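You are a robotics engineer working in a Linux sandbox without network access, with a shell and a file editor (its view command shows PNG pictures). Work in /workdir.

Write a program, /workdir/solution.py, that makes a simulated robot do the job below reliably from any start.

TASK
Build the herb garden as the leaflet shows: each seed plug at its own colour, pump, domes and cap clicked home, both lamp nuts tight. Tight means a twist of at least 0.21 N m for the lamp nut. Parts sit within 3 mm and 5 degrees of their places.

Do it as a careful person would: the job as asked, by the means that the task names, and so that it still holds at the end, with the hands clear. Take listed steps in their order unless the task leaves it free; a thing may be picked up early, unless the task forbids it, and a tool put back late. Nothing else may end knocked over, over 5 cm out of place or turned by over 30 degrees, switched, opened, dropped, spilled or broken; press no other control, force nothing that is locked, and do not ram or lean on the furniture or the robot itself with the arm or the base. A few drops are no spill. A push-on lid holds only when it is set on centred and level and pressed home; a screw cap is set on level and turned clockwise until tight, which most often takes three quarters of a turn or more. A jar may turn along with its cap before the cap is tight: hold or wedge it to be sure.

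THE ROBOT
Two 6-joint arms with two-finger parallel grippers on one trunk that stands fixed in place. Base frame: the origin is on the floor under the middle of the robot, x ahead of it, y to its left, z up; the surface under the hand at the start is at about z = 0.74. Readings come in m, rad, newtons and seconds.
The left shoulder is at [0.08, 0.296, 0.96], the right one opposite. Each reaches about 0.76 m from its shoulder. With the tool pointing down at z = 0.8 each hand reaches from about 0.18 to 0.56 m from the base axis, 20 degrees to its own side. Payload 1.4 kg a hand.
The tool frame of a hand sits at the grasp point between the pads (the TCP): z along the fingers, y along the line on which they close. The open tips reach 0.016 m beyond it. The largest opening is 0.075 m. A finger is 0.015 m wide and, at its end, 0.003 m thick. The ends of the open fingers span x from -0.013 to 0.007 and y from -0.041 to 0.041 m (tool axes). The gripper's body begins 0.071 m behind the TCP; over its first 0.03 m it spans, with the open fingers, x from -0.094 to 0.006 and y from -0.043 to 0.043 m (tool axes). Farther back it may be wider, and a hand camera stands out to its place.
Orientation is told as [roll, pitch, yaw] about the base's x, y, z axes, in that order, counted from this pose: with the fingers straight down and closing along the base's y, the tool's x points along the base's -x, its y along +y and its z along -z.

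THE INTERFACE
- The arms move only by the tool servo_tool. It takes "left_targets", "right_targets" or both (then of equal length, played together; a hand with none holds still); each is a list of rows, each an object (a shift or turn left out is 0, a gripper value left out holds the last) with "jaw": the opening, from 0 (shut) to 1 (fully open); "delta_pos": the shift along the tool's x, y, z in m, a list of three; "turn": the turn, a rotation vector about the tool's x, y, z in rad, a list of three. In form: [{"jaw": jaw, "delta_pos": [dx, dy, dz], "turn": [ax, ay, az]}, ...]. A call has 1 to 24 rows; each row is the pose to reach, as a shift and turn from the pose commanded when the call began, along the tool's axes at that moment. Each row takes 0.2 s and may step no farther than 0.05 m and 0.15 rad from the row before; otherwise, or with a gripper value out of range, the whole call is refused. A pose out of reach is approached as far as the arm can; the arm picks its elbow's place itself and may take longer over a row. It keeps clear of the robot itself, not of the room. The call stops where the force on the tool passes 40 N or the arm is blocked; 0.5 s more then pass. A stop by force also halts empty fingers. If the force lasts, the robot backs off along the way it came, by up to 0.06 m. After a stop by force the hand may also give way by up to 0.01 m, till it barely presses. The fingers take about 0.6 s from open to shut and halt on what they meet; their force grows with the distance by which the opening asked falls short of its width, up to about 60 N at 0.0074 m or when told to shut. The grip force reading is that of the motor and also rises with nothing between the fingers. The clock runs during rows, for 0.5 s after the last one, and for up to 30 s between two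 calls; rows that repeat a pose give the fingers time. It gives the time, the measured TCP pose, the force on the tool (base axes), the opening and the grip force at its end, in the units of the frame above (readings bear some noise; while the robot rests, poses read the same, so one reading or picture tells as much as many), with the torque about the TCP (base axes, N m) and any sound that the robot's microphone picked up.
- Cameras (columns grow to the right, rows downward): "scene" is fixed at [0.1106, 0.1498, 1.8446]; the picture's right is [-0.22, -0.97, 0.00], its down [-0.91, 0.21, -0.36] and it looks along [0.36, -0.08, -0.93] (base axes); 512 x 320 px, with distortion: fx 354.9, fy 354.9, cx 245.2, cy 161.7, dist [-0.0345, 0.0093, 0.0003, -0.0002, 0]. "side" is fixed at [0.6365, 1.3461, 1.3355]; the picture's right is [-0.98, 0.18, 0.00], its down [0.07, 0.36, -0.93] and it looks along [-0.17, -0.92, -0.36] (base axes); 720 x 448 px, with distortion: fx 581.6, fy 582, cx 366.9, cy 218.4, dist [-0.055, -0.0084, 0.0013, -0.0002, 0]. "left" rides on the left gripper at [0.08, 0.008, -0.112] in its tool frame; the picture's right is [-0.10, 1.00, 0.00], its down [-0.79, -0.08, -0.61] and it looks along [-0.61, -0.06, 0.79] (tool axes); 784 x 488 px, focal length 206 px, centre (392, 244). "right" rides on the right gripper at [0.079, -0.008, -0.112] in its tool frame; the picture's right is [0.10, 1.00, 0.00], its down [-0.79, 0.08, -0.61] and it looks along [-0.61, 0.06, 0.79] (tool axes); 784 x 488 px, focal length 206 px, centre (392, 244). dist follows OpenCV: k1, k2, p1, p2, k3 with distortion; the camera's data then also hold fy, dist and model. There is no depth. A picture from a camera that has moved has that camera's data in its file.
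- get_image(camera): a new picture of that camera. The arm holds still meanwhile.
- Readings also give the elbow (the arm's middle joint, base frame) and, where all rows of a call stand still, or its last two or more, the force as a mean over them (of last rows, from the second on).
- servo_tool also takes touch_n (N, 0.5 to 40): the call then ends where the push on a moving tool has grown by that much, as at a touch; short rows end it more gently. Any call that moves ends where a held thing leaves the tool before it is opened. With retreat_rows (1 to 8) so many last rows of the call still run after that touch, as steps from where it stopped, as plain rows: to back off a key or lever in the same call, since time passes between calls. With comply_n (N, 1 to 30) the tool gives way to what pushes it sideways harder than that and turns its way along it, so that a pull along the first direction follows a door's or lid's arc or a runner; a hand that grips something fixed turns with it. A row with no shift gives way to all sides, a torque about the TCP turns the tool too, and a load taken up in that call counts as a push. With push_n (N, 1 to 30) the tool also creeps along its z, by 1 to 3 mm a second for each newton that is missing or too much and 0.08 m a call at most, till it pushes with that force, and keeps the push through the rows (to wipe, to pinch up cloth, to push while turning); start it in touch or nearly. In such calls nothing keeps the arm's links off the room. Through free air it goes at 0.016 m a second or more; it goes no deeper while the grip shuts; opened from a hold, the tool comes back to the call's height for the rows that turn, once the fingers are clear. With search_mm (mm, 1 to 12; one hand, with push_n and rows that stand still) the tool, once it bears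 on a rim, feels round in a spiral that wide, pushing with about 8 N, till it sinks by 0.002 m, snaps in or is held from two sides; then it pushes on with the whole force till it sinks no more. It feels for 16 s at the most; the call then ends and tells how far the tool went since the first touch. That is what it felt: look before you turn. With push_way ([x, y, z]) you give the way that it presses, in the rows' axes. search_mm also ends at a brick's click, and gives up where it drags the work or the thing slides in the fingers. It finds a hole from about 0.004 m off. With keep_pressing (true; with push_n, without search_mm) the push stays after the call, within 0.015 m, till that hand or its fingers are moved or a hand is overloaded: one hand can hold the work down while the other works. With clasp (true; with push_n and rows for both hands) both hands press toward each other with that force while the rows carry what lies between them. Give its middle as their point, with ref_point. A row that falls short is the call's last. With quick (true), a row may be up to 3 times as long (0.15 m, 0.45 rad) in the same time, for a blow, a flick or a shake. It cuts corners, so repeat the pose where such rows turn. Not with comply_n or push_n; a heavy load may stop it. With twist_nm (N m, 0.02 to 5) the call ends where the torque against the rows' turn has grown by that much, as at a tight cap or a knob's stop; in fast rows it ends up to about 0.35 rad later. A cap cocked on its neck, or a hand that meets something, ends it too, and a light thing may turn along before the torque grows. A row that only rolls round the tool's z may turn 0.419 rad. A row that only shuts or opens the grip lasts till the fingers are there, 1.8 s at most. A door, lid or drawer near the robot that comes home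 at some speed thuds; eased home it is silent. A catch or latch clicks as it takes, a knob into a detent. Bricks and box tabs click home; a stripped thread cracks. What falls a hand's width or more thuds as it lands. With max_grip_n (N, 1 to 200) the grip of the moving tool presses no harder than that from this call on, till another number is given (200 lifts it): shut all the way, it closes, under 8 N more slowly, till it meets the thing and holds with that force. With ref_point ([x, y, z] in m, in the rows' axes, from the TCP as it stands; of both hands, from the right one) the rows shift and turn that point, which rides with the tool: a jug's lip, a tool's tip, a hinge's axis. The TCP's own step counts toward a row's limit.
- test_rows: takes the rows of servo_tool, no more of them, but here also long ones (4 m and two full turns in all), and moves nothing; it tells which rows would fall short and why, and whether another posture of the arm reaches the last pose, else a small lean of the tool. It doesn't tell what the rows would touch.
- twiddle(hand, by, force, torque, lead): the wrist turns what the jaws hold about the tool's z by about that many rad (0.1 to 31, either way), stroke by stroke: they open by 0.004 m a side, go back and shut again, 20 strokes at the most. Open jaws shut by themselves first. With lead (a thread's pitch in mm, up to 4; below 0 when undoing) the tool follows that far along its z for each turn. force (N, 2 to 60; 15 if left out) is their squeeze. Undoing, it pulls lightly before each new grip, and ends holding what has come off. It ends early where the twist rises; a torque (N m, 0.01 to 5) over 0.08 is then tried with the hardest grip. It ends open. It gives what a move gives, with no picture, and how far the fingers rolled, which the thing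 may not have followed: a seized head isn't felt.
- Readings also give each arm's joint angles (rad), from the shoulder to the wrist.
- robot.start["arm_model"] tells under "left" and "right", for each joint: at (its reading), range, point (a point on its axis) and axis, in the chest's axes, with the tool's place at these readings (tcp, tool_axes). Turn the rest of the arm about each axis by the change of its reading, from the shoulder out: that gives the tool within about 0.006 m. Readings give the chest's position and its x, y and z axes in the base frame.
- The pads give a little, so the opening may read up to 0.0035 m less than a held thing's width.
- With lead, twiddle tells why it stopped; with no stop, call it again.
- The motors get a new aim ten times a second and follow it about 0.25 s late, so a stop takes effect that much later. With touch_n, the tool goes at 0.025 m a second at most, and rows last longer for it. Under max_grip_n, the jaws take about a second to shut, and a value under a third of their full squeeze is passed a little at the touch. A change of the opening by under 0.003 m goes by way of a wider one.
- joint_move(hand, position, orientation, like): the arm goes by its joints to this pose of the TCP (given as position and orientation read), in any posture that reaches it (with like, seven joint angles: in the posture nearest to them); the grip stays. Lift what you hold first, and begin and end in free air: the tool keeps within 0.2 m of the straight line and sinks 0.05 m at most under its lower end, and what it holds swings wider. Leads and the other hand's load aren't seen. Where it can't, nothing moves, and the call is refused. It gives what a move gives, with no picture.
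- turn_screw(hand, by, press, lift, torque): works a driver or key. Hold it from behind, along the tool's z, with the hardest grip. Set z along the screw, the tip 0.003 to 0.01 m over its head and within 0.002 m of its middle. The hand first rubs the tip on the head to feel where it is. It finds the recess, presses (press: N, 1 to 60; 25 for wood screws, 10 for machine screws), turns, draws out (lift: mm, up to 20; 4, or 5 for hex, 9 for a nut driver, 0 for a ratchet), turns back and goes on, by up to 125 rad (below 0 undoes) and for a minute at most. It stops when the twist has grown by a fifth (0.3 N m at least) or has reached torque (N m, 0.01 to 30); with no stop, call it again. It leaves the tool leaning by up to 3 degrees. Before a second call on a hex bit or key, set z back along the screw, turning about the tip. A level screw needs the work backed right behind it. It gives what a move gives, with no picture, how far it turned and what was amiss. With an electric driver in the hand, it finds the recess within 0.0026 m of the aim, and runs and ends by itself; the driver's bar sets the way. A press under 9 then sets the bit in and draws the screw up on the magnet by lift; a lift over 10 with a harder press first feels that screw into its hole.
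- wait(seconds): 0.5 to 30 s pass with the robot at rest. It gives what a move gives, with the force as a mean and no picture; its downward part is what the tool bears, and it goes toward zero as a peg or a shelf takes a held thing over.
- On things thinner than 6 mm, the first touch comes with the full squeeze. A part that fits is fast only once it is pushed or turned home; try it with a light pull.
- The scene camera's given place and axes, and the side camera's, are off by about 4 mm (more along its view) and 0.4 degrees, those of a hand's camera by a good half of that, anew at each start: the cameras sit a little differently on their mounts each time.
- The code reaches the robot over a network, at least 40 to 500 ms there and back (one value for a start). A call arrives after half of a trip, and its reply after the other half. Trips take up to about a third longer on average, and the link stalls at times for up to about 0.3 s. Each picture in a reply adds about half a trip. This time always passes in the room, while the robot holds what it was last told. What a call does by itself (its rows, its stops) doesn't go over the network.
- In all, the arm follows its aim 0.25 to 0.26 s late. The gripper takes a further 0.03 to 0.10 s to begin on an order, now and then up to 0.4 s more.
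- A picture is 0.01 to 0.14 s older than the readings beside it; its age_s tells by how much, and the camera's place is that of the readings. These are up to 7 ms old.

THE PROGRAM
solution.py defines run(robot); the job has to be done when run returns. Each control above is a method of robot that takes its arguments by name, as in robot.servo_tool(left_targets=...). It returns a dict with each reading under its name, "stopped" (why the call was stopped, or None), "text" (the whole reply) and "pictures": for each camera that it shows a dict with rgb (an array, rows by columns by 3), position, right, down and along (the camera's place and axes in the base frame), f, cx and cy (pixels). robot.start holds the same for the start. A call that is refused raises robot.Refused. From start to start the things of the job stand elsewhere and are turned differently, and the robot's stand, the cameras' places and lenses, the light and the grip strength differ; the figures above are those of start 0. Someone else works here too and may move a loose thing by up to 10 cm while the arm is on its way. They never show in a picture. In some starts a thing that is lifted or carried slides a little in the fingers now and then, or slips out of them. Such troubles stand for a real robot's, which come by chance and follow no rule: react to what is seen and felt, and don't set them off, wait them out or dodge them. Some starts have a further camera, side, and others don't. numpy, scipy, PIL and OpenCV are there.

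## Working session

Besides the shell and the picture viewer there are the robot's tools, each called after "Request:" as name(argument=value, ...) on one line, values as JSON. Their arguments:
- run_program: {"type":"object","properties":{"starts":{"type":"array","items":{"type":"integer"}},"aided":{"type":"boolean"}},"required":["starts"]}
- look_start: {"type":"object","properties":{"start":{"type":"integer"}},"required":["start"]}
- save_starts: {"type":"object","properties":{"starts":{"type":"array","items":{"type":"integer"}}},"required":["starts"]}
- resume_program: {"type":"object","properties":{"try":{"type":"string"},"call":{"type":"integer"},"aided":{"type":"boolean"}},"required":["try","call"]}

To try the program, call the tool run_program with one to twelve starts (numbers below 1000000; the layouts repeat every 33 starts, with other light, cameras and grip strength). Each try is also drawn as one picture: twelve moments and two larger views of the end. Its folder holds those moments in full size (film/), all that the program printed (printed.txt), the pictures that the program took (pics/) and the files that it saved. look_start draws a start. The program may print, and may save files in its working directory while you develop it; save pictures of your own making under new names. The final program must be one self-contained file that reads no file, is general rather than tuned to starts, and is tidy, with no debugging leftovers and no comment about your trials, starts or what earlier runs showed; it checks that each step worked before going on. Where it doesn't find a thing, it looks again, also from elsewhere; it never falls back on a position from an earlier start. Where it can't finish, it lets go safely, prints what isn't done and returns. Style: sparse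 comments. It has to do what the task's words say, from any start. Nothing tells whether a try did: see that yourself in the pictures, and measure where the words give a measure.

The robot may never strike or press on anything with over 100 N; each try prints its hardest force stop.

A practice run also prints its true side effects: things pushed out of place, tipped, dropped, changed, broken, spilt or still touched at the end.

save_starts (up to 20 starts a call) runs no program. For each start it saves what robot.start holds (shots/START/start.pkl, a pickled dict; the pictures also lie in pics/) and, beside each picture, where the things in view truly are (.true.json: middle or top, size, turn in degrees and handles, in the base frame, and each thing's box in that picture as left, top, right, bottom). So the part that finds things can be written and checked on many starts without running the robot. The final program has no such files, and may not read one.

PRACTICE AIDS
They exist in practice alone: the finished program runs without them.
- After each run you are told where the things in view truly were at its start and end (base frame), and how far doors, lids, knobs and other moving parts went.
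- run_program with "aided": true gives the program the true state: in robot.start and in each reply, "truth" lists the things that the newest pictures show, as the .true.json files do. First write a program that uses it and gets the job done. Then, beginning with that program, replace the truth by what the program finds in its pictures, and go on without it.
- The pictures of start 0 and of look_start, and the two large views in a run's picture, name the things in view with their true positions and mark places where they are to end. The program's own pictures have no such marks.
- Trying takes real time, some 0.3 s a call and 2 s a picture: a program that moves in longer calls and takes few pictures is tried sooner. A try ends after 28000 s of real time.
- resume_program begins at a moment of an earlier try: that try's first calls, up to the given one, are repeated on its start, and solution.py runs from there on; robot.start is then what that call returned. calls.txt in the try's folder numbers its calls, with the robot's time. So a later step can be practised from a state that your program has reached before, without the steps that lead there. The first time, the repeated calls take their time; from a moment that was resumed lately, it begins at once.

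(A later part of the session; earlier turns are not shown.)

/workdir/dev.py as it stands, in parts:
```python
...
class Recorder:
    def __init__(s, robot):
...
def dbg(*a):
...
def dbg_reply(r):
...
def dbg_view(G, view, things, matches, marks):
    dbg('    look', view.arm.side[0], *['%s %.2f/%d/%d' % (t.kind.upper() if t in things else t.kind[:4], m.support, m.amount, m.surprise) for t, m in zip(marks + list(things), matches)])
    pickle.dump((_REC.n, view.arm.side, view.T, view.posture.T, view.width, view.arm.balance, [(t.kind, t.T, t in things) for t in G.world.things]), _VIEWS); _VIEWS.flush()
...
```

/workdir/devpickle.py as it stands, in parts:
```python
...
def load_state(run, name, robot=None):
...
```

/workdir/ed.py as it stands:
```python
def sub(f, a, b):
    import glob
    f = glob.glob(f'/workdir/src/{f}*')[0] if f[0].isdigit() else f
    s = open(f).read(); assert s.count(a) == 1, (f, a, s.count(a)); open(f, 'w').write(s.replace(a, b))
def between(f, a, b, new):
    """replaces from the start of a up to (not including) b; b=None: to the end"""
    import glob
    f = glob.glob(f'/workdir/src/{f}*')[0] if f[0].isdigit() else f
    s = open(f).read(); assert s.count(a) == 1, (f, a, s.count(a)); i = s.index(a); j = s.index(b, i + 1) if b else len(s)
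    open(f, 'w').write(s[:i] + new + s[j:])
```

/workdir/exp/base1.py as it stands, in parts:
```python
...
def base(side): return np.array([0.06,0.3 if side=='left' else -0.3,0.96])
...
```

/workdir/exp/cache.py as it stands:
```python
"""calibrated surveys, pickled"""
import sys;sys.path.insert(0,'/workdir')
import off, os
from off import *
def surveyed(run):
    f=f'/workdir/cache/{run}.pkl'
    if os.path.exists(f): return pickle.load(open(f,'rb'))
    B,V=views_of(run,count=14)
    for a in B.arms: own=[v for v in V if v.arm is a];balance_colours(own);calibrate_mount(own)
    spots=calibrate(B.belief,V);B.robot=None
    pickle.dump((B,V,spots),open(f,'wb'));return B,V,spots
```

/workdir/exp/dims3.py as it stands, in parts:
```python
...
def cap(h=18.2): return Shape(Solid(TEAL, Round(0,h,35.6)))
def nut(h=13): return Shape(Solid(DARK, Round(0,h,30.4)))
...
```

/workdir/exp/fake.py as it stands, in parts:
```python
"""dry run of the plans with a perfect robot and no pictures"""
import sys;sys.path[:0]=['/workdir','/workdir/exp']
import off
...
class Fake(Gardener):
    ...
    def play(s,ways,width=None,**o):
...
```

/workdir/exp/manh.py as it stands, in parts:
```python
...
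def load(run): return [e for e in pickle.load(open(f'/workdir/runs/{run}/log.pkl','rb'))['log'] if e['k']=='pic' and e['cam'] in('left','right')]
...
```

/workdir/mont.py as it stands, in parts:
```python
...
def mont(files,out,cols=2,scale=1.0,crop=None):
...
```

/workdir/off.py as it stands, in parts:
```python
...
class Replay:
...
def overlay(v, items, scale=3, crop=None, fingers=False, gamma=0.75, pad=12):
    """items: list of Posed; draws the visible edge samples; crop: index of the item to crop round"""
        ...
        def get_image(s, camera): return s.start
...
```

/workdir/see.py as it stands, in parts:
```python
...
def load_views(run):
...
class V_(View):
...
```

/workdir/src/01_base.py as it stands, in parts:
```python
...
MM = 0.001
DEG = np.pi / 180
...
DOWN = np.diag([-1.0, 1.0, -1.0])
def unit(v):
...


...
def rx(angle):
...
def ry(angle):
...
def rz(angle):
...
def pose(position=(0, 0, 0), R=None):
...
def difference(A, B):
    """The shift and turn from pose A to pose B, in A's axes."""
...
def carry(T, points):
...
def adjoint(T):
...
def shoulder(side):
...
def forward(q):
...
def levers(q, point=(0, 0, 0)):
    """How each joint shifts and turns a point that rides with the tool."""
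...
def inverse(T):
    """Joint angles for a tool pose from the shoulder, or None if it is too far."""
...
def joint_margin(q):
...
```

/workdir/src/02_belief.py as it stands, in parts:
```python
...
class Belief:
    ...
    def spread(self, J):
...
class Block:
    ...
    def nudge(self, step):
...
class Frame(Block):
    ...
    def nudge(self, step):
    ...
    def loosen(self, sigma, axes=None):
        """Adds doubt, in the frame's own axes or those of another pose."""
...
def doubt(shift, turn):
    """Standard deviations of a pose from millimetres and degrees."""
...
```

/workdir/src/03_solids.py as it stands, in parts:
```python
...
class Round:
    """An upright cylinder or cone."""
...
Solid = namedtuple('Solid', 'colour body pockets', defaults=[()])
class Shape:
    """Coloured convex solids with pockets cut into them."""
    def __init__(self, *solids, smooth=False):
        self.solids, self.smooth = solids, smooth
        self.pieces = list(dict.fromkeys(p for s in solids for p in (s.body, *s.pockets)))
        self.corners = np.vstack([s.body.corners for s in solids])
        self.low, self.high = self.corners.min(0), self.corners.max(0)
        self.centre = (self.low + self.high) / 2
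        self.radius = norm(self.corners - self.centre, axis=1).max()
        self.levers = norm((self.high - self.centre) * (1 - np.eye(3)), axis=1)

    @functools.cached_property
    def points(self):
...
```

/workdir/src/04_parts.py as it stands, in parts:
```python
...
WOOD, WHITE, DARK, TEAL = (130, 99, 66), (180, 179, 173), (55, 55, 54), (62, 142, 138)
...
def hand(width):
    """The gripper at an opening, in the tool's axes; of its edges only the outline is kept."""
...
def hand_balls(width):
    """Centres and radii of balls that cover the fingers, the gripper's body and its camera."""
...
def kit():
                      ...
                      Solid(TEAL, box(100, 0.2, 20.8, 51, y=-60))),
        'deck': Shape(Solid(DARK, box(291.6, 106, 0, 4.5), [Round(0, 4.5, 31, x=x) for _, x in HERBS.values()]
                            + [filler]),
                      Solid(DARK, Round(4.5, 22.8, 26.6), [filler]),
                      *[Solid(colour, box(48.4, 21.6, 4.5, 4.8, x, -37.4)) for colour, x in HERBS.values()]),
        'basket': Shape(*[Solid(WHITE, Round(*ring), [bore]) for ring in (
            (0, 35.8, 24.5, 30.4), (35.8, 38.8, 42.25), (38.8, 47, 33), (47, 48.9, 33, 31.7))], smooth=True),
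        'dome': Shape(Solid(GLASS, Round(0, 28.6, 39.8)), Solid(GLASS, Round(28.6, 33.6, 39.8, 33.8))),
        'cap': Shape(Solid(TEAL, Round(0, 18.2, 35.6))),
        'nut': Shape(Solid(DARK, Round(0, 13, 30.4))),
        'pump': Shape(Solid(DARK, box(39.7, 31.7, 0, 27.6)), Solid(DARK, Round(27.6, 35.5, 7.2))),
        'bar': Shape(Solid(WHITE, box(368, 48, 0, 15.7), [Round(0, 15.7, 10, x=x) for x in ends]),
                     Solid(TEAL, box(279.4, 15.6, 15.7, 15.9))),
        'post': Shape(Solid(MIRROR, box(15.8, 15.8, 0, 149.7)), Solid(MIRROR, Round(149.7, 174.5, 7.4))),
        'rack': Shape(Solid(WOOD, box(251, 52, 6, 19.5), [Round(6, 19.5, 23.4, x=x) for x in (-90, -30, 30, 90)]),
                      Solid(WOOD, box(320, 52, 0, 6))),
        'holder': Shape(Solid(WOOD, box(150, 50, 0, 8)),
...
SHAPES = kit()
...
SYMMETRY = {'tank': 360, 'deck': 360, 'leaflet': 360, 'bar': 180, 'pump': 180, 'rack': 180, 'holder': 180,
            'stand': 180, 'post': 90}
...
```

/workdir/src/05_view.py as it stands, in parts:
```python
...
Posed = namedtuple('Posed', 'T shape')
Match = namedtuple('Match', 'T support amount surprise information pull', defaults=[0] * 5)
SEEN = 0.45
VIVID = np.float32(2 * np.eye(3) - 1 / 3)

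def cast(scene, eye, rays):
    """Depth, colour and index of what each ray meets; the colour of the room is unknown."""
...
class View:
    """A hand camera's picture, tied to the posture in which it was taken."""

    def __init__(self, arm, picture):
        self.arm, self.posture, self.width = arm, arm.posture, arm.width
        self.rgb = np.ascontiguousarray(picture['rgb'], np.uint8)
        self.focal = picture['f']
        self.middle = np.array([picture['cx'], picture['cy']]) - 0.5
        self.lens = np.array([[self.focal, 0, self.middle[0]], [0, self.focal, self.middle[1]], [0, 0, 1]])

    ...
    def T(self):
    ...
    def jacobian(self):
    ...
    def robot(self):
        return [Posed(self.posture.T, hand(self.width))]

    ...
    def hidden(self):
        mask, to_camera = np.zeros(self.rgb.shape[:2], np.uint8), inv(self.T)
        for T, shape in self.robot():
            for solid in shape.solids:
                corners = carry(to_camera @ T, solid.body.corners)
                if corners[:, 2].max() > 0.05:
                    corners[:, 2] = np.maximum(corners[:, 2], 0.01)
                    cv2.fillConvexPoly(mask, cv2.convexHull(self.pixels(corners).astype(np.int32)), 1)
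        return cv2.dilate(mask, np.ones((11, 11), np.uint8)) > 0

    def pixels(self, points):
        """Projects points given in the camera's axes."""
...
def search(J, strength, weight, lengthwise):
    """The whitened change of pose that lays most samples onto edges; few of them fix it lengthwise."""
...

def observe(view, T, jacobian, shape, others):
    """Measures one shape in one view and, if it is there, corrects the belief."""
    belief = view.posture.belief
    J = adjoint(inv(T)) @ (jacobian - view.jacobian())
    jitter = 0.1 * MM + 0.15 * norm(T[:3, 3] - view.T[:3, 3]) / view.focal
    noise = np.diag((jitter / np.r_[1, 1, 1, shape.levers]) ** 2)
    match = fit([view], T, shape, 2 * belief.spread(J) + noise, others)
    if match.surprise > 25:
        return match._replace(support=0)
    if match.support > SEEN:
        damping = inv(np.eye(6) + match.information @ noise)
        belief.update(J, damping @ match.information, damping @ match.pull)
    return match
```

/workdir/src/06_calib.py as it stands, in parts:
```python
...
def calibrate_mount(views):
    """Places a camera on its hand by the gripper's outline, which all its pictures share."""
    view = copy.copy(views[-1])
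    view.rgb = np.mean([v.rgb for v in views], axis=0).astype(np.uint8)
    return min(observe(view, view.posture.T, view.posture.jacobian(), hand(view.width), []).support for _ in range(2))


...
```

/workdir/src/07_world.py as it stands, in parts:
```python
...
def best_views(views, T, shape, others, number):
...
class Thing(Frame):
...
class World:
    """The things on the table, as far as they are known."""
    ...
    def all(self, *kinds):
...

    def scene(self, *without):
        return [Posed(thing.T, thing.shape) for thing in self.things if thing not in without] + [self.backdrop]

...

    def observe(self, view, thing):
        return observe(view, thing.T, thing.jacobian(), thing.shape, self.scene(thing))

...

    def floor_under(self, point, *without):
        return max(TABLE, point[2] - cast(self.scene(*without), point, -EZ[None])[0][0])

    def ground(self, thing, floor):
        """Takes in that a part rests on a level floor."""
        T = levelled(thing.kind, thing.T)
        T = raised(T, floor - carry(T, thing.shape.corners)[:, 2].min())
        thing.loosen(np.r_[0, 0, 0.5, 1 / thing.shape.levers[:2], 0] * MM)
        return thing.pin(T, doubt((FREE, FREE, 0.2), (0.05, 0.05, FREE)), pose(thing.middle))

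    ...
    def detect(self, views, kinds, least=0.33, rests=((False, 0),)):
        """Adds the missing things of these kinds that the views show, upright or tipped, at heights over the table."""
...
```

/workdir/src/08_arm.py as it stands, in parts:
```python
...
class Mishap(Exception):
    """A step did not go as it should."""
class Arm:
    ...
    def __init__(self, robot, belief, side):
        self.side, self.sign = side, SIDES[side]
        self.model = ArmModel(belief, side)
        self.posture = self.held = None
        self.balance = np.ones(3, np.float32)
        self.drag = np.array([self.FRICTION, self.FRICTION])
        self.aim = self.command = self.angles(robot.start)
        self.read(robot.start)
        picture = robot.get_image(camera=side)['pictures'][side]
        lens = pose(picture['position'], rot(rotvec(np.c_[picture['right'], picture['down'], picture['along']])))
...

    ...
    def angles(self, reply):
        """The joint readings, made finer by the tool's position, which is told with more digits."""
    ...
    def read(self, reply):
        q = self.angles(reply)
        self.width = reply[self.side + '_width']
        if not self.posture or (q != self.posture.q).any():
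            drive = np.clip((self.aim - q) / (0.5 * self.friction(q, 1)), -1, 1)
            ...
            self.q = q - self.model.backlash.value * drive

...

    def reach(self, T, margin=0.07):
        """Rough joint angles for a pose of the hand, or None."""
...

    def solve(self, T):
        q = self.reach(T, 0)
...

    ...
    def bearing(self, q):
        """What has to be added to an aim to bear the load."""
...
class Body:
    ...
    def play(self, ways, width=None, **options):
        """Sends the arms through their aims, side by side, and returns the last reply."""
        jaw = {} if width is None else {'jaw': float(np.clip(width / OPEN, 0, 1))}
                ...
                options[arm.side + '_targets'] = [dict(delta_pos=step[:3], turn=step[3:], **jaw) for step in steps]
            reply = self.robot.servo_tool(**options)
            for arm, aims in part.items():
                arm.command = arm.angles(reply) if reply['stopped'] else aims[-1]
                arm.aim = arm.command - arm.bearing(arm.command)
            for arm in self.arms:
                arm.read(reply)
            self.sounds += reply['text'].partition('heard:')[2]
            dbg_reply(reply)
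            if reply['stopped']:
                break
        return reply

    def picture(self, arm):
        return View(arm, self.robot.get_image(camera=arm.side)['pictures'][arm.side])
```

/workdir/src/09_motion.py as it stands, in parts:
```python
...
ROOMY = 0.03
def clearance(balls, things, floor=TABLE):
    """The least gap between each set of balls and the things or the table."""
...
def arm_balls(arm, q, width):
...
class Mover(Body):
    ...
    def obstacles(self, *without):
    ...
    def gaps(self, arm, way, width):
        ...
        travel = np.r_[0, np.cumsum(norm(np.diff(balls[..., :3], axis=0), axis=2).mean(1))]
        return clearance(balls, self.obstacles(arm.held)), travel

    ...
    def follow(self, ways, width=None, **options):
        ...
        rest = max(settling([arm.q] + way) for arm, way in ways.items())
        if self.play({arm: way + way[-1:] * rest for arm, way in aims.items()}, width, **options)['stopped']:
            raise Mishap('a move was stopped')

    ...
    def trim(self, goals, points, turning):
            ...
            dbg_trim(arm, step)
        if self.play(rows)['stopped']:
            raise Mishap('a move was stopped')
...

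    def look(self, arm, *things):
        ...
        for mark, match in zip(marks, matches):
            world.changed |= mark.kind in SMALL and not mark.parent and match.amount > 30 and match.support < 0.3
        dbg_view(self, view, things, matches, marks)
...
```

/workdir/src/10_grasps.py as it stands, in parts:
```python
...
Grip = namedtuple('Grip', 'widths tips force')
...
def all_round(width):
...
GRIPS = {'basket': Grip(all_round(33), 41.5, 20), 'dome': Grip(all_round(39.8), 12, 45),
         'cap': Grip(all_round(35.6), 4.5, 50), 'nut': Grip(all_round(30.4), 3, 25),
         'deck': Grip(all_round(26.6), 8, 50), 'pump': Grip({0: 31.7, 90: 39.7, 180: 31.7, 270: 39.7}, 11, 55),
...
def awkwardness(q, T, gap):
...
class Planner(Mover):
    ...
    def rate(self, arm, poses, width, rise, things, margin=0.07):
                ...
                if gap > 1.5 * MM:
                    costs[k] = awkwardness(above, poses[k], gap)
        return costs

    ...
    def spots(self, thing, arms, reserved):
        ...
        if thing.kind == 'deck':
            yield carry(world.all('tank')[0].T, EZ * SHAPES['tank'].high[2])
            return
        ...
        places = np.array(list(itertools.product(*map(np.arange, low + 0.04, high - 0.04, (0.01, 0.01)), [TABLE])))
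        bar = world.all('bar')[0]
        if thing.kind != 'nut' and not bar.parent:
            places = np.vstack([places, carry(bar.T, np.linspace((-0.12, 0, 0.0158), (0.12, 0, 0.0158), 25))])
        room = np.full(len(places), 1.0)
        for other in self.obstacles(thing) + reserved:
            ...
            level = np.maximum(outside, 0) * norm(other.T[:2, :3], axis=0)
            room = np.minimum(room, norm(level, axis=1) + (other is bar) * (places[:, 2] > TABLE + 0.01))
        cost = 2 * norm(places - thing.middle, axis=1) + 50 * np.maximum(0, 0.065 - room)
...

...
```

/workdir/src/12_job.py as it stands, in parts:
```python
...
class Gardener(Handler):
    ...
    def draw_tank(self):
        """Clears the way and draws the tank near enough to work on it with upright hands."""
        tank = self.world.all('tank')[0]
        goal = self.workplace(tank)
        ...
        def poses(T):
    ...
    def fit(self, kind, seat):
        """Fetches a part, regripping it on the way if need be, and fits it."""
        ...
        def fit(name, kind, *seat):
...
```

```bash
cd /workdir && cat exp/dims3.py; grep -n -i "cap" runs/022_start70/dbg.txt | grep look | tail -8 | cut -c1-140;  grep -n "NUT" runs/022_start37/dbg.txt | head -12 | cut -c1-140
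```

```text
"""dims3.py KIND RUNS: fits a part's dimensions over the logged close views, each with its own pose"""
import sys;sys.path[:0]=['/workdir']
from see import *
def basket(d0=24.4,d1=30,f0=35.8,f1=38.6,h1=45.7,h=49,co=33.4,c2=31.8,ci=27):
    b=Round(f0-6,h,ci);return Shape(Solid(WHITE, Round(0,f0,d0,d1),[b]), Solid(WHITE, Round(f0,f1,42.25), [b]),Solid(WHITE, Round(f1,h1,co), [b]),Solid(WHITE, Round(h1,h,co,c2), [b]),smooth=True)
def dome(h1=28.6,h=33.6,d2=33.8): return Shape(Solid(GLASS, Round(0,h1,40)), Solid(GLASS, Round(h1,h,40,d2)))
def cap(h=18.2): return Shape(Solid(TEAL, Round(0,h,35.6)))
def nut(h=13): return Shape(Solid(DARK, Round(0,h,30.4)))
def basil(d0=18.7,d1=24,h1=41.3,h=59): return Shape(Solid(SOIL, Round(0,h1,d0,d1)), Solid(HERBS['basil'][0], Round(h1,h,24)))
kind=sys.argv[1];F=globals()[kind];x=np.array(F.__defaults__,float);x+=0.013*np.sin(np.arange(len(x))+1);x0=x.copy();obs=[]
for run in sys.argv[2:]:
    R=Replay(run)
    for n,e in load_views(run).items():
        v=V_(R,e)
        for k,T,_ in v.things:
            if k==kind and v.shows(T,SHAPES[k]) and norm(T[:3,3]-v.T[:3,3])<0.21:
                obs.append([v,T,v.robot()+[Posed(U,SHAPES[c]) for c,U,_ in v.things if U is not T]+[Posed(pose((0.5,0,TABLE)),Shape(Solid(WOOD,box(600,1400,-30,-15))))],n,T])
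print(len(obs));prior=np.diag(doubt(2,(2,2,0.01))**-2);swell=0
for sig in (2,2,1.5,1.5,1.2,1,0.8,0.7,0.6,0.6):
    S=F(*x);D=[F(*(x+e*1e-3)) for e in np.eye(len(x))];m=len(x)+1;H=np.diag(np.r_[np.ones(m-1)/4,1]);b=np.r_[(x0-x)/4,0];keep=[];sup=[]
    for ob in obs:
        v,T,others,n,T0=ob;o=Outline(v,T,S,others)
        if len(o.samples)<20: continue
        Jp=o.sensitivity(T);eye=carry(inv(T),v.T[:3,3]);E0=S.edges(eye)
        Jd=np.array([((E[o.index,:3]-o.samples[:,:3])*Jp[:,:3]).sum(1)/1e-3 if len(E)==len(E0) else np.zeros(len(Jp)) for E in (d.edges(eye) for d in D)]).T
        st,pl=o.peaks(T,4);w=st*np.exp(-(pl/sig)**2/2);sup.append((st*np.exp(-(pl/1.2)**2/2)).max(1)@o.weight/o.weight.sum());w*=(np.maximum(o.weight,0.3)/(0.1+w.sum(1))/0.7**2)[:,None]
        A=np.c_[Jp,Jd,np.tanh(np.nan_to_num(o.step).sum(1)/100)];N=A.T*w.sum(1)@A;g=A.T@(w*pl).sum(1);N[:6,:6]+=prior;g[:6]+=prior@difference(T,T0);K=inv(N[:6,:6])
        H+=N[6:,6:]-N[6:,:6]@K@N[:6,6:];b+=g[6:]-N[6:,:6]@K@g[:6];keep.append((ob,K,g,N))
    d=np.linalg.solve(H,b);x+=d[:-1]
    for ob,K,g,N in keep: ob[1]=ob[1]@small(K@(g[:6]-N[:6,6:]@d))
    print(' '.join(f'{n}={v:.1f}' for n,v in zip(F.__code__.co_varnames,x)),'swell %.2f'%d[-1],np.percentile(sup,(5,50)).round(2))
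44:[44 84s]     look l deck 0.95/234/1 bask 0.94/93/10 bask 0.88/102/8 tank 0.00/146/112 CAP 0.83/64/0
46:[48 89s]     look l deck 0.95/239/3 bask 0.92/108/2 bask 0.93/119/2 tank 0.72/145/12 CAP 0.92/70/0
270:[262 432s]     look l bask 0.88/113/6 tank 0.96/54/3 CAP 0.94/71/1
274:[267 439s]     look l bask 0.90/119/5 tank 0.96/58/4 CAP 0.79/59/0
277:[269 445s]     look l tank 0.96/150/3 bar 0.89/249/1 dome 0.83/125/1 thym 0.00/0/0 DECK 0.83/209/1 CAP 0.85/60/4
279:[271 447s]     look l tank 0.96/145/2 bar 0.87/225/0 dome 0.78/129/2 thym 0.00/0/0 DECK 0.80/204/1 CAP 0.88/61/1
282:[273 449s]     look l tank 0.97/132/1 bar 0.86/219/0 dome 0.78/134/2 thym 0.00/0/0 DECK 0.80/194/2 CAP 0.86/62/0
288:[278 456s]     look l tank 0.97/157/0 bar 0.86/234/0 dome 0.77/136/6 thym 0.00/0/0 DECK 0.79/227/2 CAP 0.91/72/8
50:[53 99s]     look r rack 0.81/74/2 bar 0.83/139/3 basi 0.86/122/2 tank 0.89/95/19 NUT 0.89/55/0
57:[62 112s]     look r rack 0.79/72/1 bar 0.00/168/32 chiv 0.77/39/3 basi 0.88/119/1 NUT 0.94/37/0
60:[64 116s]     look r rack 0.80/94/0 chiv 0.84/125/1 bar 0.85/24/1 basi 0.86/110/2 NUT 0.95/37/1
62:[68 121s]     look r rack 0.80/96/0 chiv 0.86/126/0 bar 0.93/29/0 basi 0.90/104/2 NUT 0.95/51/0
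64:[72 132s]     look l bar 0.99/291/1 tank 0.00/155/87 rack 0.69/11/4 chiv 0.00/0/0 NUT 0.92/55/1
70:[79 141s]     look l bar 0.99/260/1 tank 0.00/151/92 rack 0.71/9/0 chiv 0.00/0/0 NUT 0.93/41/1
73:[82 148s]     look l bask 0.83/133/8 deck 0.96/282/4 bask 0.73/36/7 bask 0.00/0/0 NUT 0.93/41/0
75:[86 152s]     look l deck 0.96/267/2 bask 0.85/127/6 bask 0.85/15/4 bask 0.46/16/6 NUT 0.90/52/0
316:[302 486s]     look l deck 0.90/264/1 bask 0.85/126/7 bask 0.82/21/5 bask 0.73/17/7 NUT 0.88/55/1
319:[306 490s]     look l deck 0.90/281/2 bask 0.84/128/9 bask 0.81/33/6 bask 0.00/0/0 NUT 0.94/40/0
321:[308 494s]     look l bar 0.96/337/3 tank 0.91/148/0 deck 0.87/386/1 pump 0.50/49/4 POST 0.88/24/2 NUT 0.92/39/0
324:[311 498s]     look l bar 0.97/314/4 tank 0.91/150/4 deck 0.87/387/1 pump 0.54/51/2 POST 0.90/26/0 NUT 0.91/41/0
```

```bash
cd /workdir && cat > q_.py <<'E'
import sys;sys.path[:0]=['/workdir','/workdir/exp']
import off
from off import *
from cache import surveyed
B,V,spots=surveyed(sys.argv[1]);W=World(B.belief,V)
W.detect(V,['deck'])
ob=off.World.observe
def o(s,v,t):
    m=ob(s,v,t);print(V.index(v),v.arm.side[0],'%.2f/%d/%d'%(m.support,m.amount,m.surprise),t.T[:3,3],t.T[2,:2]/DEG);return m
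off.World.observe=o;off.dbg2=print
W.detect(V,['bar'])
b=W.all('bar')[0];print(b.T[:3,3])
vs=best_views(V,b.T,b.shape,[],3)
mont([overlay(v,[Posed(b.T,b.shape)],500,0) for v in vs],'v/a.png',3)
E
python q_.py 025_start123
```

```text
found deck [0.4947 0.3461 0.7292] 0.66 1
bar [0.34  0.055] 0.6073198
    bar [0.34   0.0549 0.7395] support 0.94 alike 0.73 amount 2118
bar [0.34 0.08] 0.5239308
0 l 0.95/450/9 [0.3408 0.0534 0.7346] [-1.4864 -2.796 ]
10 l 0.90/425/3 [0.3406 0.0538 0.7348] [-1.4308 -2.57  ]
3 r 0.91/413/4 [0.3405 0.0541 0.7351] [-1.2788 -2.9784]
1 r 0.92/424/16 [0.3405 0.0542 0.7358] [-1.2227 -2.8678]
4 l 0.00/378/40 [0.3405 0.0542 0.7358] [-1.2227 -2.8678]
2 l 0.00/369/60 [0.3405 0.0542 0.7358] [-1.2227 -2.8678]
5 r 0.00/334/140 [0.3405 0.0542 0.7358] [-1.2227 -2.8678]
9 r 0.00/312/130 [0.3405 0.0542 0.7358] [-1.2227 -2.8678]
11 r 0.00/246/28 [0.3405 0.0542 0.7358] [-1.2227 -2.8678]
8 l 0.00/171/43 [0.3405 0.0542 0.7358] [-1.2227 -2.8678]
pin False [ 0.     -0.      4.2148  1.4212  2.7748  0.    ]
found bar [0.34   0.0549 0.7395] 0.66 1
[0.3405 0.0542 0.7358]
```

View /workdir/v/a.png

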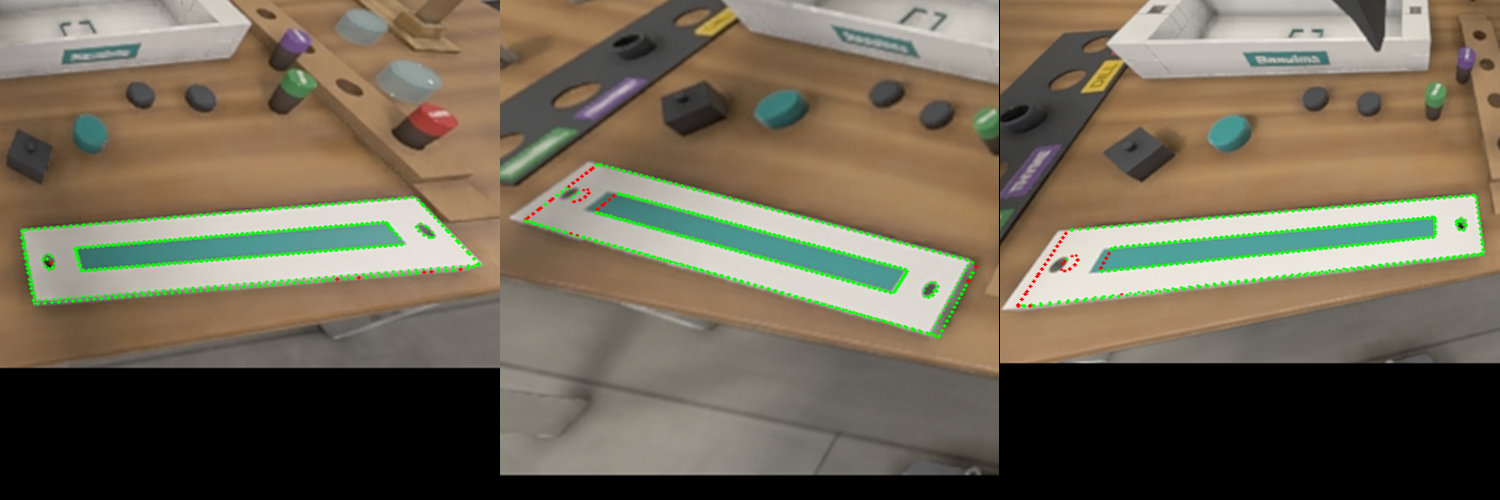

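```bash
cd /workdir && grep -n "pick post\|MISHAP\|SAVED\|set down post" runs/022_start43/dbg.txt | cut -c1-110 | head; cat > q_.py <<'E'
from see import *
run=sys.argv[1];R=Replay(run);D=load_views(run)
for n,e in D.items():
    if int(sys.argv[2])<=n<=int(sys.argv[3]):
        v=V_(R,e)
        for k,T,f in v.things:
            if k=='post' and f:
                S=SHAPES[k];others=[Posed(U,SHAPES[c]) for c,U,_ in v.things if U is not T];A=adjoint(inv(T)@pose(carry(T,S.centre)));out=[]
                for sg in (doubt(0.3,0.3),doubt(2,2.3),doubt(4,4.5),doubt((1,1,8),1)):
                    m=fit([v],T,S,A*sg**2@A.T,others);out.append('%.2f/%d %s'%(m.support,m.amount,((m.T-T)[:3,3]/MM).round().astype(int)))
                print(n,*out)
E
python q_.py 022_start43 90 135 | head -14; python see.py 022_start70 267:cap:45 271:cap:45 278:cap:45 ; cp v/a.png v/b.png; python see.py 022_start37 302:nut:40 306:nut:40 329:nut:50; python -c "
import cv2,numpy as np
cv2.imwrite('v/a.png',np.vstack([cv2.imread('v/a.png'),cv2.imread('v/b.png')]))"
```

```text
24:[23 26s] SAVED survey
83:[96 170s] SAVED cleared
94:[108 187s] SAVED tank
95:[108 187s] pick post right lean 50 cost 3.1 [ 0.425 -0.42   0.748]
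101:[115 200s] set down post [0.34  0.255 0.74 ]
109:[127 222s] pick post left lean 20 cost 1.2 [0.347 0.271 0.758]
270:[280 440s] MISHAP in hand a part cannot be lined up with its place
518:[513 765s] MISHAP in hand a part does not go into its place
728:[706 1021s] MISHAP in hand a part does not go into its place
729:[707 1022s] MISHAP post 1 a part does not go into its place
111 0.90/152 [0 0 0] 0.93/152 [-1  0  2] 0.91/152 [-4  0  1] 0.92/152 [-3  0  1]
115 0.80/160 [0 0 0] 0.80/160 [-1  0  2] 0.81/160 [-5  0  2] 0.80/160 [-2  0  2]
118 0.77/159 [ 0 -1  0] 0.78/159 [-1 -1  0] 0.78/159 [-2 -4  3] 0.90/182 [  1   1 -17]
127 0.83/156 [0 0 0] 0.83/156 [-2 -3 -1] 0.80/156 [-2 -4  3] 0.80/166 [-1 -2  9]
131 0.71/103 [-1  1  0] 0.71/103 [-2  2  1] 0.74/103 [-4  3 -1] 0.83/96 [  1   0 -15]
135 0.83/149 [0 0 0] 0.86/153 [ 1 -1 -2] 0.83/145 [-1  0  6] 0.94/147 [  1  -1 -15]
```

View /workdir/v/a.png

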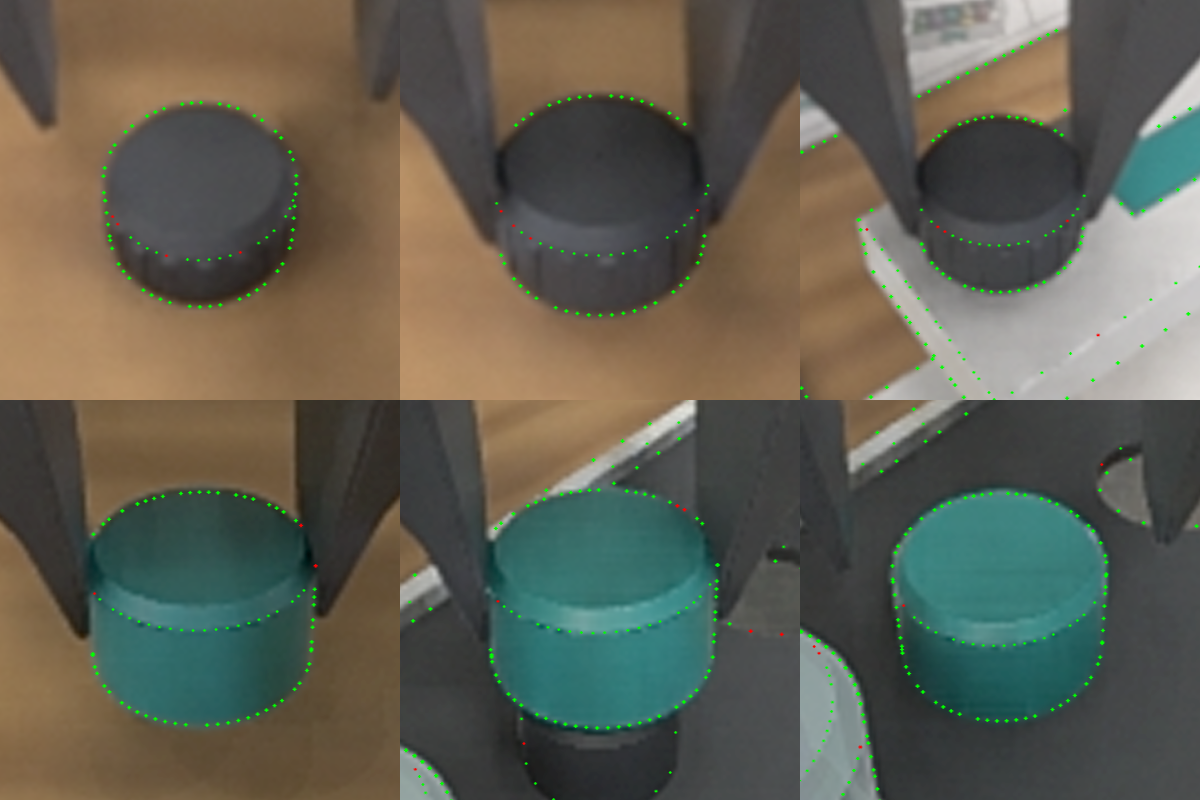

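```bash
cd /workdir && python - <<'E'
from ed import *
sub('exp/dims3.py',"def cap(h=18.2): return Shape(Solid(TEAL, Round(0,h,35.6)))","def cap(h1=17,h=20,d=35.6,d2=32): return Shape(Solid(TEAL, Round(0,h1,d)),Solid(TEAL, Round(h1,h,d,d2)))")
sub('exp/dims3.py',"def nut(h=13): return Shape(Solid(DARK, Round(0,h,30.4)))","def nut(h1=11.5,h=14.5,d=30.4,d2=27): return Shape(Solid(DARK, Round(0,h1,d)),Solid(DARK, Round(h1,h,d,d2)))")
sub('exp/dims3.py',"h1=28.6,h=33.6,d2=33.8","h1=31,h=36,d2=35")
E
python exp/dims3.py cap 022_start70 022_start72 022_start37 | tail -1 & python exp/dims3.py nut 022_start70 022_start72 022_start71 | tail -1; wait; python exp/dims3.py dome 022_start70 022_start72 | tail -1
cat > q_.py <<'E'
from off import *
G=load_state('022_start37','tank');arm=G.right;out=[]
for d,h,yaw,lean,roll in itertools.product((0.2,0.24,0.28),(0.14,0.18,0.22),(0,15,30,45),(0,15,30,45),(0,15)):
    ok=[]
    for x,y in itertools.product((0.41,0.48),(0.13,0.166,0.25)):
        foot=np.array((x,y,0.81));R=rz(yaw*DEG)@ry(-lean*DEG)@rx(roll*DEG)@DOWN
        T=pose(foot+(0,-d,h),R)@pose(-arm.camera.local[:3,3]);q=arm.reach(T);ok.append(q is not None)
    if not all(ok): continue
    C=T@arm.camera.local;P=foot+np.array(list(itertools.product((-0.03,0,0.03),(0,),(0,0.05,0.1,0.19))));c=carry(inv(C),P);px=c[:,:2]/c[:,2:]*206
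    if (abs(px)>(370,225)).any() or (c[:,2]<0).any(): continue
    if (cast([Posed(T,hand(0.03))],C[:3,3],unit(P-C[:3,3]))[2]>=0).any(): continue
    b=arm_balls(arm,q,0.03);out.append((d,h,yaw,lean,roll,round((b[:,2]-b[:,3]).min(),3),round(y-(b[:,1]+b[:,3]).max(),3),round(b[:,0].max()-x,3),px[4].round(),px[7].round()))
for o in out:
    if o[5]>0.875: print(*o)
E
python q_.py | head -30
```

```text
h1=11.4 h=15.1 d=30.6 d2=26.0 swell 0.17 [0.81 0.92]
h1=17.9 h=20.8 d=35.4 d2=31.5 swell -0.07 [0.78 0.91]
h1=29.0 h=33.9 d2=34.1 swell -0.10 [0.76 0.93]
```

```bash
cd /workdir && cat > q_.py <<'E'
from off import *
import collections
G=load_state('022_start37','tank');arm=G.right;out=[];why=collections.Counter()
for d,h,yaw,lean,roll in itertools.product((0.2,0.24,0.28),(0.16,0.2,0.24),(0,10,20,30,45),(0,15,30,45),(-15,0,15)):
    ok=[]
    for x,y in itertools.product((0.41,0.48),(0.13,0.166,0.22)):
        foot=np.array((x,y,0.81));R=rz(yaw*DEG)@ry(-lean*DEG)@rx(roll*DEG)@DOWN
        T=pose(foot+(-0.03,-d,h),R)@pose(-arm.camera.local[:3,3]);q0=arm.reach(T);ok.append(q0 is not None)
        if q0 is not None: q=q0;keep=T,foot
    if not any(ok): why['reach']+=1;continue
    T,foot=keep;x,y,_=foot
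    C=T@arm.camera.local;P=foot+np.array(list(itertools.product((-0.015,0,0.015),(0,),(0,0.05,0.1,0.15))));c=carry(inv(C),P);px=c[:,:2]/c[:,2:]*206
    if (abs(px)>(380,235)).any() or (c[:,2]<0).any(): why['fov']+=1;continue
    if (cast([Posed(T,hand(0.0))],C[:3,3],unit(P-C[:3,3]))[2]>=0).any(): why['hid']+=1;continue
    b=arm_balls(arm,q,0.0);out.append((sum(ok),d,h,yaw,lean,roll,round((b[:,2]-b[:,3]).min(),3),round(y-(b[:,1]+b[:,3]).max(),3),round(b[:,0].max()-x,3),px[4].round(),px[7].round()))
print(why)
for o in sorted(out,key=lambda o:-o[0]):
    if o[6]>0.87: print(*o)
E
python q_.py | head -24
```

```text
Counter({'fov': 241, 'reach': 121, 'hid': 10})
6 0.24 0.16 20 45 15 0.933 0.125 0.128 [ 187. -188.] [225. -18.]
6 0.24 0.16 30 45 0 0.928 0.112 0.123 [ 225. -147.] [239.  30.]
6 0.24 0.16 30 45 15 0.933 0.106 0.119 [ 130. -156.] [159.  -9.]
6 0.24 0.16 45 45 -15 0.929 0.093 0.108 [ 228. -101.] [206.  67.]
6 0.24 0.16 45 45 0 0.928 0.087 0.104 [ 138. -116.] [140.  26.]
6 0.24 0.16 45 45 15 0.933 0.086 0.096 [  66. -127.] [87.  1.]
6 0.28 0.16 20 45 15 0.933 0.165 0.128 [ 199. -168.] [233. -18.]
6 0.28 0.16 30 45 0 0.928 0.152 0.123 [ 235. -125.] [248.  32.]
6 0.28 0.16 30 45 15 0.933 0.146 0.119 [ 140. -138.] [165.  -8.]
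6 0.28 0.16 45 45 -15 0.929 0.133 0.108 [232. -78.] [214.  70.]
6 0.28 0.16 45 45 0 0.928 0.127 0.104 [143. -98.] [146.  28.]
6 0.28 0.16 45 45 15 0.933 0.126 0.096 [  73. -110.] [91.  2.]
6 0.28 0.2 20 45 15 0.973 0.165 0.128 [ 190. -205.] [224. -60.]
6 0.28 0.2 30 45 0 0.968 0.152 0.123 [ 232. -162.] [244. -13.]
6 0.28 0.2 30 45 15 0.973 0.146 0.119 [ 133. -170.] [158. -44.]
6 0.28 0.2 45 45 -15 0.969 0.133 0.108 [ 237. -114.] [219.  28.]
6 0.28 0.2 45 45 0 0.968 0.127 0.104 [ 142. -128.] [145.  -8.]
6 0.28 0.2 45 45 15 0.973 0.126 0.096 [  69. -138.] [ 86. -29.]
5 0.2 0.16 30 45 0 0.928 0.072 0.123 [ 213. -174.] [228.  27.]
5 0.2 0.16 30 45 15 0.933 0.066 0.119 [ 118. -180.] [151. -10.]
5 0.2 0.16 45 45 -15 0.929 0.053 0.108 [ 223. -129.] [196.  62.]
5 0.2 0.16 45 45 0 0.928 0.047 0.104 [ 131. -141.] [133.  24.]
5 0.2 0.16 45 45 15 0.933 0.046 0.096 [  57. -150.] [80.  0.]Exception ignored on flushing sys.stdout:
BrokenPipeError: [Errno 32] Broken pipe
```

```bash
cd /workdir && cat > q_.py <<'E'
from off import *
import re
D=pickle.load(open('runs/023_start10/body.pkl','rb'));rows=[]
for side,way,text in D:
    m=re.search(r'row (\d+)[^)]*body',text)
    bad=[int(x) for x in re.findall(r'row (\d+): the arm would meet',text)]
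    if 'body' in text and not bad: print(text[:300]);break
    k=min(bad) if bad else 8
    for j in ([k-2,k-1] if bad else [6]):
        if j<0: continue
        T=shoulder(side)@forward(way[j]);b=hand_balls(0.075);P=carry(T,b[:,:3]);r=b[:,3]
        def gap(s): return np.maximum(np.minimum(np.maximum(P[s,0]-0.175,P[s,2]-0.87),P[s,0]-0.12),abs(P[s,1])-0.48).__sub__(r[s]).min()
        rows.append((j==k-1,gap(slice(0,4)),gap(slice(4,91)),gap(slice(91,None))))
A=np.array(rows)*(1,1000,1000,1000)
ok=A[A[:,0]==0];bad=A[A[:,0]==1]
print(len(ok),len(bad))
for c,n in ((1,'cam'),(2,'body'),(3,'fingers')): print(n,'ok min',np.sort(ok[:,c])[:8].round())
print('bad with largest cam/body gap');print(bad[np.argsort(-bad[:,1:3].min(1))[:10],1:].round())
E
python q_.py; grep -h "at its end" runs/022*/dbg.txt | cut -c1-220 | head -3
```

```text
500 88
cam ok min [-90. -87. -85. -84. -69. -67. -61. -58.]
body ok min [-66. -64. -63. -57. -51. -44. -41. -41.]
fingers ok min [-28. -15. -14. -13. -13. -12. -11. -11.]
bad with largest cam/body gap
[[ 34.  22. -21.]
 [ 59.  16. -15.]
 [ 28.  15. -12.]
 [ 39.  13. -17.]
 [ 41.  11. -23.]
 [ 27.  11. -29.]
 [ 48.   9. -22.]
 [ 38.   4. -14.]
 [ -0.  47.  45.]
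 [ 68.  -1.  -5.]]
[285 569s]     >> left hand out of reach, approached as far as the arm can: row 1 (row 1: joint 4 at its end (1 is at the shoulder); short by 0.012 m and 0.017 rad)
[288 572s]     >> left hand out of reach, approached as far as the arm can: row 1 (row 1: joint 4 at its end (1 is at the shoulder); short by 0.041 m and 0.035 rad)
[291 575s]     >> left hand out of reach, approached as far as the arm can: row 1 (row 1: joint 4 at its end (1 is at the shoulder); short by 0.029 m and 0.07 rad) | right hand out of reach, approached as far as the arm 
```

```bash
cd /workdir && python - <<'E'
import pickle
D=pickle.load(open('runs/023_start10/body.pkl','rb'))
print([t for s,w,t in D if 'body' in t][1][:400])
E
sed -i "s/    k=min(bad) if bad else 8/    k=min(bad) if bad else 8\n    if not bad and 'short' in text and 'would' in text: continue/" q_.py; python q_.py | head -4
```

```text
left hand would fall short: row 7 (row 7: the arm would meet the robot's body; short by 0.056 m and 0.087 rad; no clear posture reaches the last pose from here; it does with the tool turned by [-0.122, 0.471, -0.192] rad about the base axes)
500 88
cam ok min [-90. -87. -85. -84. -69. -67. -61. -58.]
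body ok min [-66. -64. -63. -57. -51. -44. -41. -41.]
fingers ok min [-28. -15. -14. -13. -13. -12. -11. -11.]
```

```bash
cd /workdir && sed -i "s/    k=min(bad) if bad else 8/    k=int(re.search(r'short: rows? (\\\\d+)',text).group(1)) if bad else 8/" q_.py; python q_.py | tr '\n' ' '; python - <<'E'
import pickle
D=pickle.load(open('/workdir/runs/023_start10/body.pkl','rb'))
import collections,re
print(collections.Counter(re.sub(r'-?[\d.]+','N',t.split(';')[0])[5:] for s,w,t in D).most_common(8))
E
```

```text
500 88 cam ok min [-90. -87. -85. -84. -69. -67. -61. -58.] body ok min [-66. -64. -63. -57. -51. -44. -41. -41.] fingers ok min [-28. -15. -14. -13. -13. -12. -11. -11.] bad with largest cam/body gap [[ 34.  22. -21.]  [ 59.  16. -15.]  [ 28.  15. -12.]  [ 39.  13. -17.]  [ 41.  11. -23.]  [ 27.  11. -29.]  [ 48.   9. -22.]  [ 38.   4. -14.]  [ -0.  47.  45.]  [ 68.  -1.  -5.]] [(' row is in reach', 412), ("hand would fall short: row N (row N: the arm would meet the robot's body", 39), (" hand would fall short: row N (row N: the arm would meet the robot's body", 37), (" hand would fall short: row N, N (row N: the arm would meet the robot's body", 6), ("hand would fall short: row N, N (row N: the arm would meet the robot's body", 5), (" hand would fall short: row N, N, N (row N: the arm would meet the robot's body", 1)]
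```

```bash
cd /workdir && cat > p_.py <<'E'
from ed import *
# shapes
between('04', "        'cap': Shape", "        'pump'", """        'cap': Shape(Solid(TEAL, Round(0, 17.9, 35.4)), Solid(TEAL, Round(17.9, 20.8, 35.4, 31.5))),
        'nut': Shape(Solid(DARK, Round(0, 11.4, 30.6)), Solid(DARK, Round(11.4, 15.1, 30.6, 26))),
""")
sub('03', "        self.levers = norm((self.high - self.centre) * (1 - np.eye(3)), axis=1)\n",
 "        self.levers = norm((self.high - self.centre) * (1 - np.eye(3)), axis=1)\n        self.millimetre = MM / np.r_[1, 1, 1, self.levers]\n")
# views
sub('05', "SEEN = 0.45\n", "SEEN, SURPRISING = 0.45, 25\n")
sub('05', """    def __init__(self, arm, picture):
        self.arm, self.posture, self.width = arm, arm.posture, arm.width
""", """    def __init__(self, arm, other, picture):
        self.arm, self.posture = arm, arm.posture
        self.hands = [(each.posture, hand(each.width)) for each in (arm, other)]
""")
sub('05', "        return [Posed(self.posture.T, hand(self.width))]", "        return [Posed(posture.T, shape) for posture, shape in self.hands]")
between('05', "        mask, to_camera = np.zeros(self.rgb.shape", "        return cv2.dilate", """        mask, (T, shape) = np.zeros(self.rgb.shape[:2], np.uint8), self.robot()[0]
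        for solid in shape.solids:
            corners = carry(inv(self.T) @ T, solid.body.corners)
            if corners[:, 2].max() > 0.05:
                corners[:, 2] = np.maximum(corners[:, 2], 0.01)
                cv2.fillConvexPoly(mask, cv2.convexHull(self.pixels(corners).astype(np.int32)), 1)
""")
sub('05', "def observe(view, T, jacobian, shape, others):", "def observe(view, T, jacobian, shape, others, least=SEEN):")
between('05', "    jitter = 0.1 * MM", "        damping = inv", """    jitter = 0.1 + 150 * norm(T[:3, 3] - view.T[:3, 3]) / view.focal
    noise = np.diag((jitter * shape.millimetre) ** 2)
    match = fit([view], T, shape, 2 * belief.spread(J) + noise, others)
    if match.surprise > SURPRISING:
        return match._replace(support=0)
    if match.support > least:
""")
sub('06', "    return min(observe(view, view.posture.T, view.posture.jacobian(), hand(view.width), []).support for _ in range(2))",
 "    posture, shape = view.hands[0]\n    for _ in range(2):\n        observe(view, posture.T, posture.jacobian(), shape, [])")
between('07', "    def observe(self, view, thing):", "    def floor_under", '''    def observe(self, view, thing, least=SEEN):
        match = observe(view, thing.T, thing.jacobian(), thing.shape, self.scene(thing), least)
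        if match.surprise > SURPRISING:
            thing.loosen(0.7 * thing.shape.millimetre)
        return match

    def track(self, view, thing):
        """Measures a thing in a view, and seeks it close by if it is not quite where it was."""
        held, shape = isinstance(thing.parent, Arm), thing.shape
        gain = 0.07 if thing.kind == 'post' else 0.14
        match = self.observe(view, thing, 0.95 - gain)
        if match.support > 0.95 - gain:
            return match
        if match.amount > 10:
            others, A = self.scene(thing), adjoint(inv(thing.T) @ pose(thing.middle))
            sigmas = [doubt(s, min(12, 0.1 * s / shape.radius)) for s in (2, 4)]
            sigmas += [doubt((1, 1, s), 1) if held else doubt((s, s, 0.5), (0.3, 0.3, min(20, 0.06 * s / shape.radius)))
                       for s in (3, 8)]
            found = max((fit([view], thing.T, shape, A * sigma ** 2 @ A.T, others) for sigma in sigmas),
                        key=lambda found: found.support - (1 if held else 5) * abs((found.T - thing.T)[2, 3]))
            if found.support > max(0.55, match.support + gain):
                dbg('    sought', thing.kind, '%.2f %.2f' % (match.support, found.support), difference(thing.T, found.T) / doubt(1, 1))
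                step = difference(thing.T, found.T)
                thing.nudge(step)
                thing.loosen(np.minimum(np.repeat(norm(step.reshape(2, 3), axis=1), 3), 3 * shape.millimetre))
        return self.observe(view, thing)

    def add(self, kind, T, views):
        thing = Thing(self.belief, kind, T, np.minimum(doubt(2, (1, 1, 4 * (kind in SYMMETRY))),
                                                       1.2 * SHAPES[kind].millimetre))
        for view in best_views(views, T, thing.shape, self.scene(), 10 if thing.shape.radius > 0.1 else 4):
            self.observe(view, thing)
        self.things.append(thing)
        return thing

''')
sub('07', "thing.loosen(np.r_[0, 0, 0.5, 1 / thing.shape.levers[:2], 0] * MM)", "thing.loosen(thing.shape.millimetre * (0, 0, 0.5, 1, 1, 0))")
sub('07', """        tank = self.world.all('tank')[0]""", "") if 0 else None
sub('07', """    def scene(self, *without):""", """    def the(self, kind):
        if not self.all(kind):
            raise Mishap(f'the {kind} is not to be found')
        return self.all(kind)[0]

    def scene(self, *without):""")
# arms
sub('08', "        self.posture = self.held = None\n", "        self.posture = self.held = None\n        self.troubles = []\n")
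sub('08', "        self.width = reply[self.side + '_width']\n", "        self.width, self.twist = reply[self.side + '_width'], reply[self.side + '_wrist_torque'][2]\n")
between('08', "    def reach(self, T, margin=0.07):", "    def solve", '''    def trunk_gap(self, q):
        """How far the hand is from the space that the robot keeps clear round its trunk."""
        balls = hand_balls(0.06)
        x, y, z = carry(shoulder(self.side) @ forward(q), balls[:, :3]).T
        gaps = np.maximum(np.minimum(np.maximum(x - 0.17, z - 0.865), x - 0.115), np.abs(y) - 0.475)
        return (gaps - balls[:, 3] - 0.01 * (balls[:, 3] > 0)).min()

    def reach(self, T, margin=0.07):
        """Rough joint angles for a pose of the hand, or None."""
        true = inverse(inv(self.model.base.T) @ T)
        q = None if true is None else true - self.model.offset.value
        if joint_margin(q) >= margin and (T[0, 3] > 0.38 or self.trunk_gap(q) > 0.1 * margin - 0.005):
            return q
        return None

''')
between('08', "            reply = self.robot.servo_tool(**options)", None, '''            reply = self.robot.servo_tool(**options)
            self.sounds += reply['text'].partition('heard:')[2]
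            dbg_reply(reply)
            short = [arm for arm in ways if f'{arm.side} hand out of reach' in reply['text']]
            for arm in self.arms:
                if reply['stopped'] or arm in ways:
                    arm.command = arm.angles(reply) if reply['stopped'] or arm in short else part[arm][-1]
                    arm.aim = arm.command - arm.bearing(arm.command)
                arm.read(reply)
            for arm in short:
                self.stand_still(arm, reply)
            if reply['stopped'] or short:
                return False
        return True

    def stand_still(self, arm, reply):
        """Makes the pose that an arm reads its commanded one."""
        with contextlib.suppress(self.robot.Refused):
            arm.read(self.robot.joint_move(hand=arm.side, position=reply[arm.side + '_position'],
                                           orientation=reply[arm.side + '_orientation'],
                                           like=reply[arm.side + '_joint angles']))

    def other(self, arm):
        return self.left if arm is self.right else self.right

    def picture(self, arm):
        return View(arm, self.other(arm), self.robot.get_image(camera=arm.side)['pictures'][arm.side])
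''')
sub('08', '"""Sends the arms through their aims, side by side, and returns the last reply."""', '"""Sends the arms through their aims, side by side. Tells whether they got to the end."""')
sub('09', "if self.play({arm: way + way[-1:] * rest for arm, way in aims.items()}, width, **options)['stopped']:", "if not self.play({arm: way + way[-1:] * rest for arm, way in aims.items()}, width, **options):")
sub('09', "if self.play(rows)['stopped']:", "if not self.play(rows):")
sub('09', "        return clearance(balls, self.obstacles(arm.held)), travel",
 "        trunk = [min(5 * arm.trunk_gap(q) + 0.02, ROOMY) for q in way]\n        return np.minimum(clearance(balls, self.obstacles(arm.held)), trunk), travel")
sub('09', "match.amount > 30 and match.support < 0.3", "match.amount > 30 and 0 < match.support < 0.3")
sub('10', "                    costs[k] = awkwardness(above, poses[k], gap)",
 "                    shunned = sum(np.exp(-(norm(above - q) / 0.4) ** 2) for q in arm.troubles)\n                    costs[k] = awkwardness(above, poses[k], gap) + 2 * shunned")
sub('10', "Grip(all_round(30.4), 3, 25)", "Grip(all_round(31.5), 3.5, 25)")
sub('10', "carry(world.all('tank')[0].T,", "carry(world.the('tank').T,")
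between('10', "        bar = world.all('bar')[0]", "        room = np.full", """        for bar in world.all('bar'):
            if thing.kind not in ('nut', 'post') and not bar.parent:
                places = np.vstack([places, carry(bar.T, np.linspace((-0.12, 0, 0.0158), (0.12, 0, 0.0158), 25))])
""")
sub('10', "(other is bar) * (places", "(other.shape is SHAPES['bar']) * (places")
E
python p_.py && grep -n "\.width\b" off.py see.py exp/fake.py dev.py | cut -c1-80
```

```text
off.py:31:            if kw['camera'] in SIDES: V.append(B.picture(getattr(B, kw
see.py:11:        n, side, s.T, P, s.width, bal, s.things = e; N = namedtuple('N
exp/fake.py:12:            if width is not None: a.width=width or s.want
exp/fake.py:14:    def grasp(s,t,*h): s.want=h[0].width;super().grasp(t,*h)
dev.py:34:    pickle.dump((_REC.n, view.arm.side, view.T, view.posture.T, view.w
```

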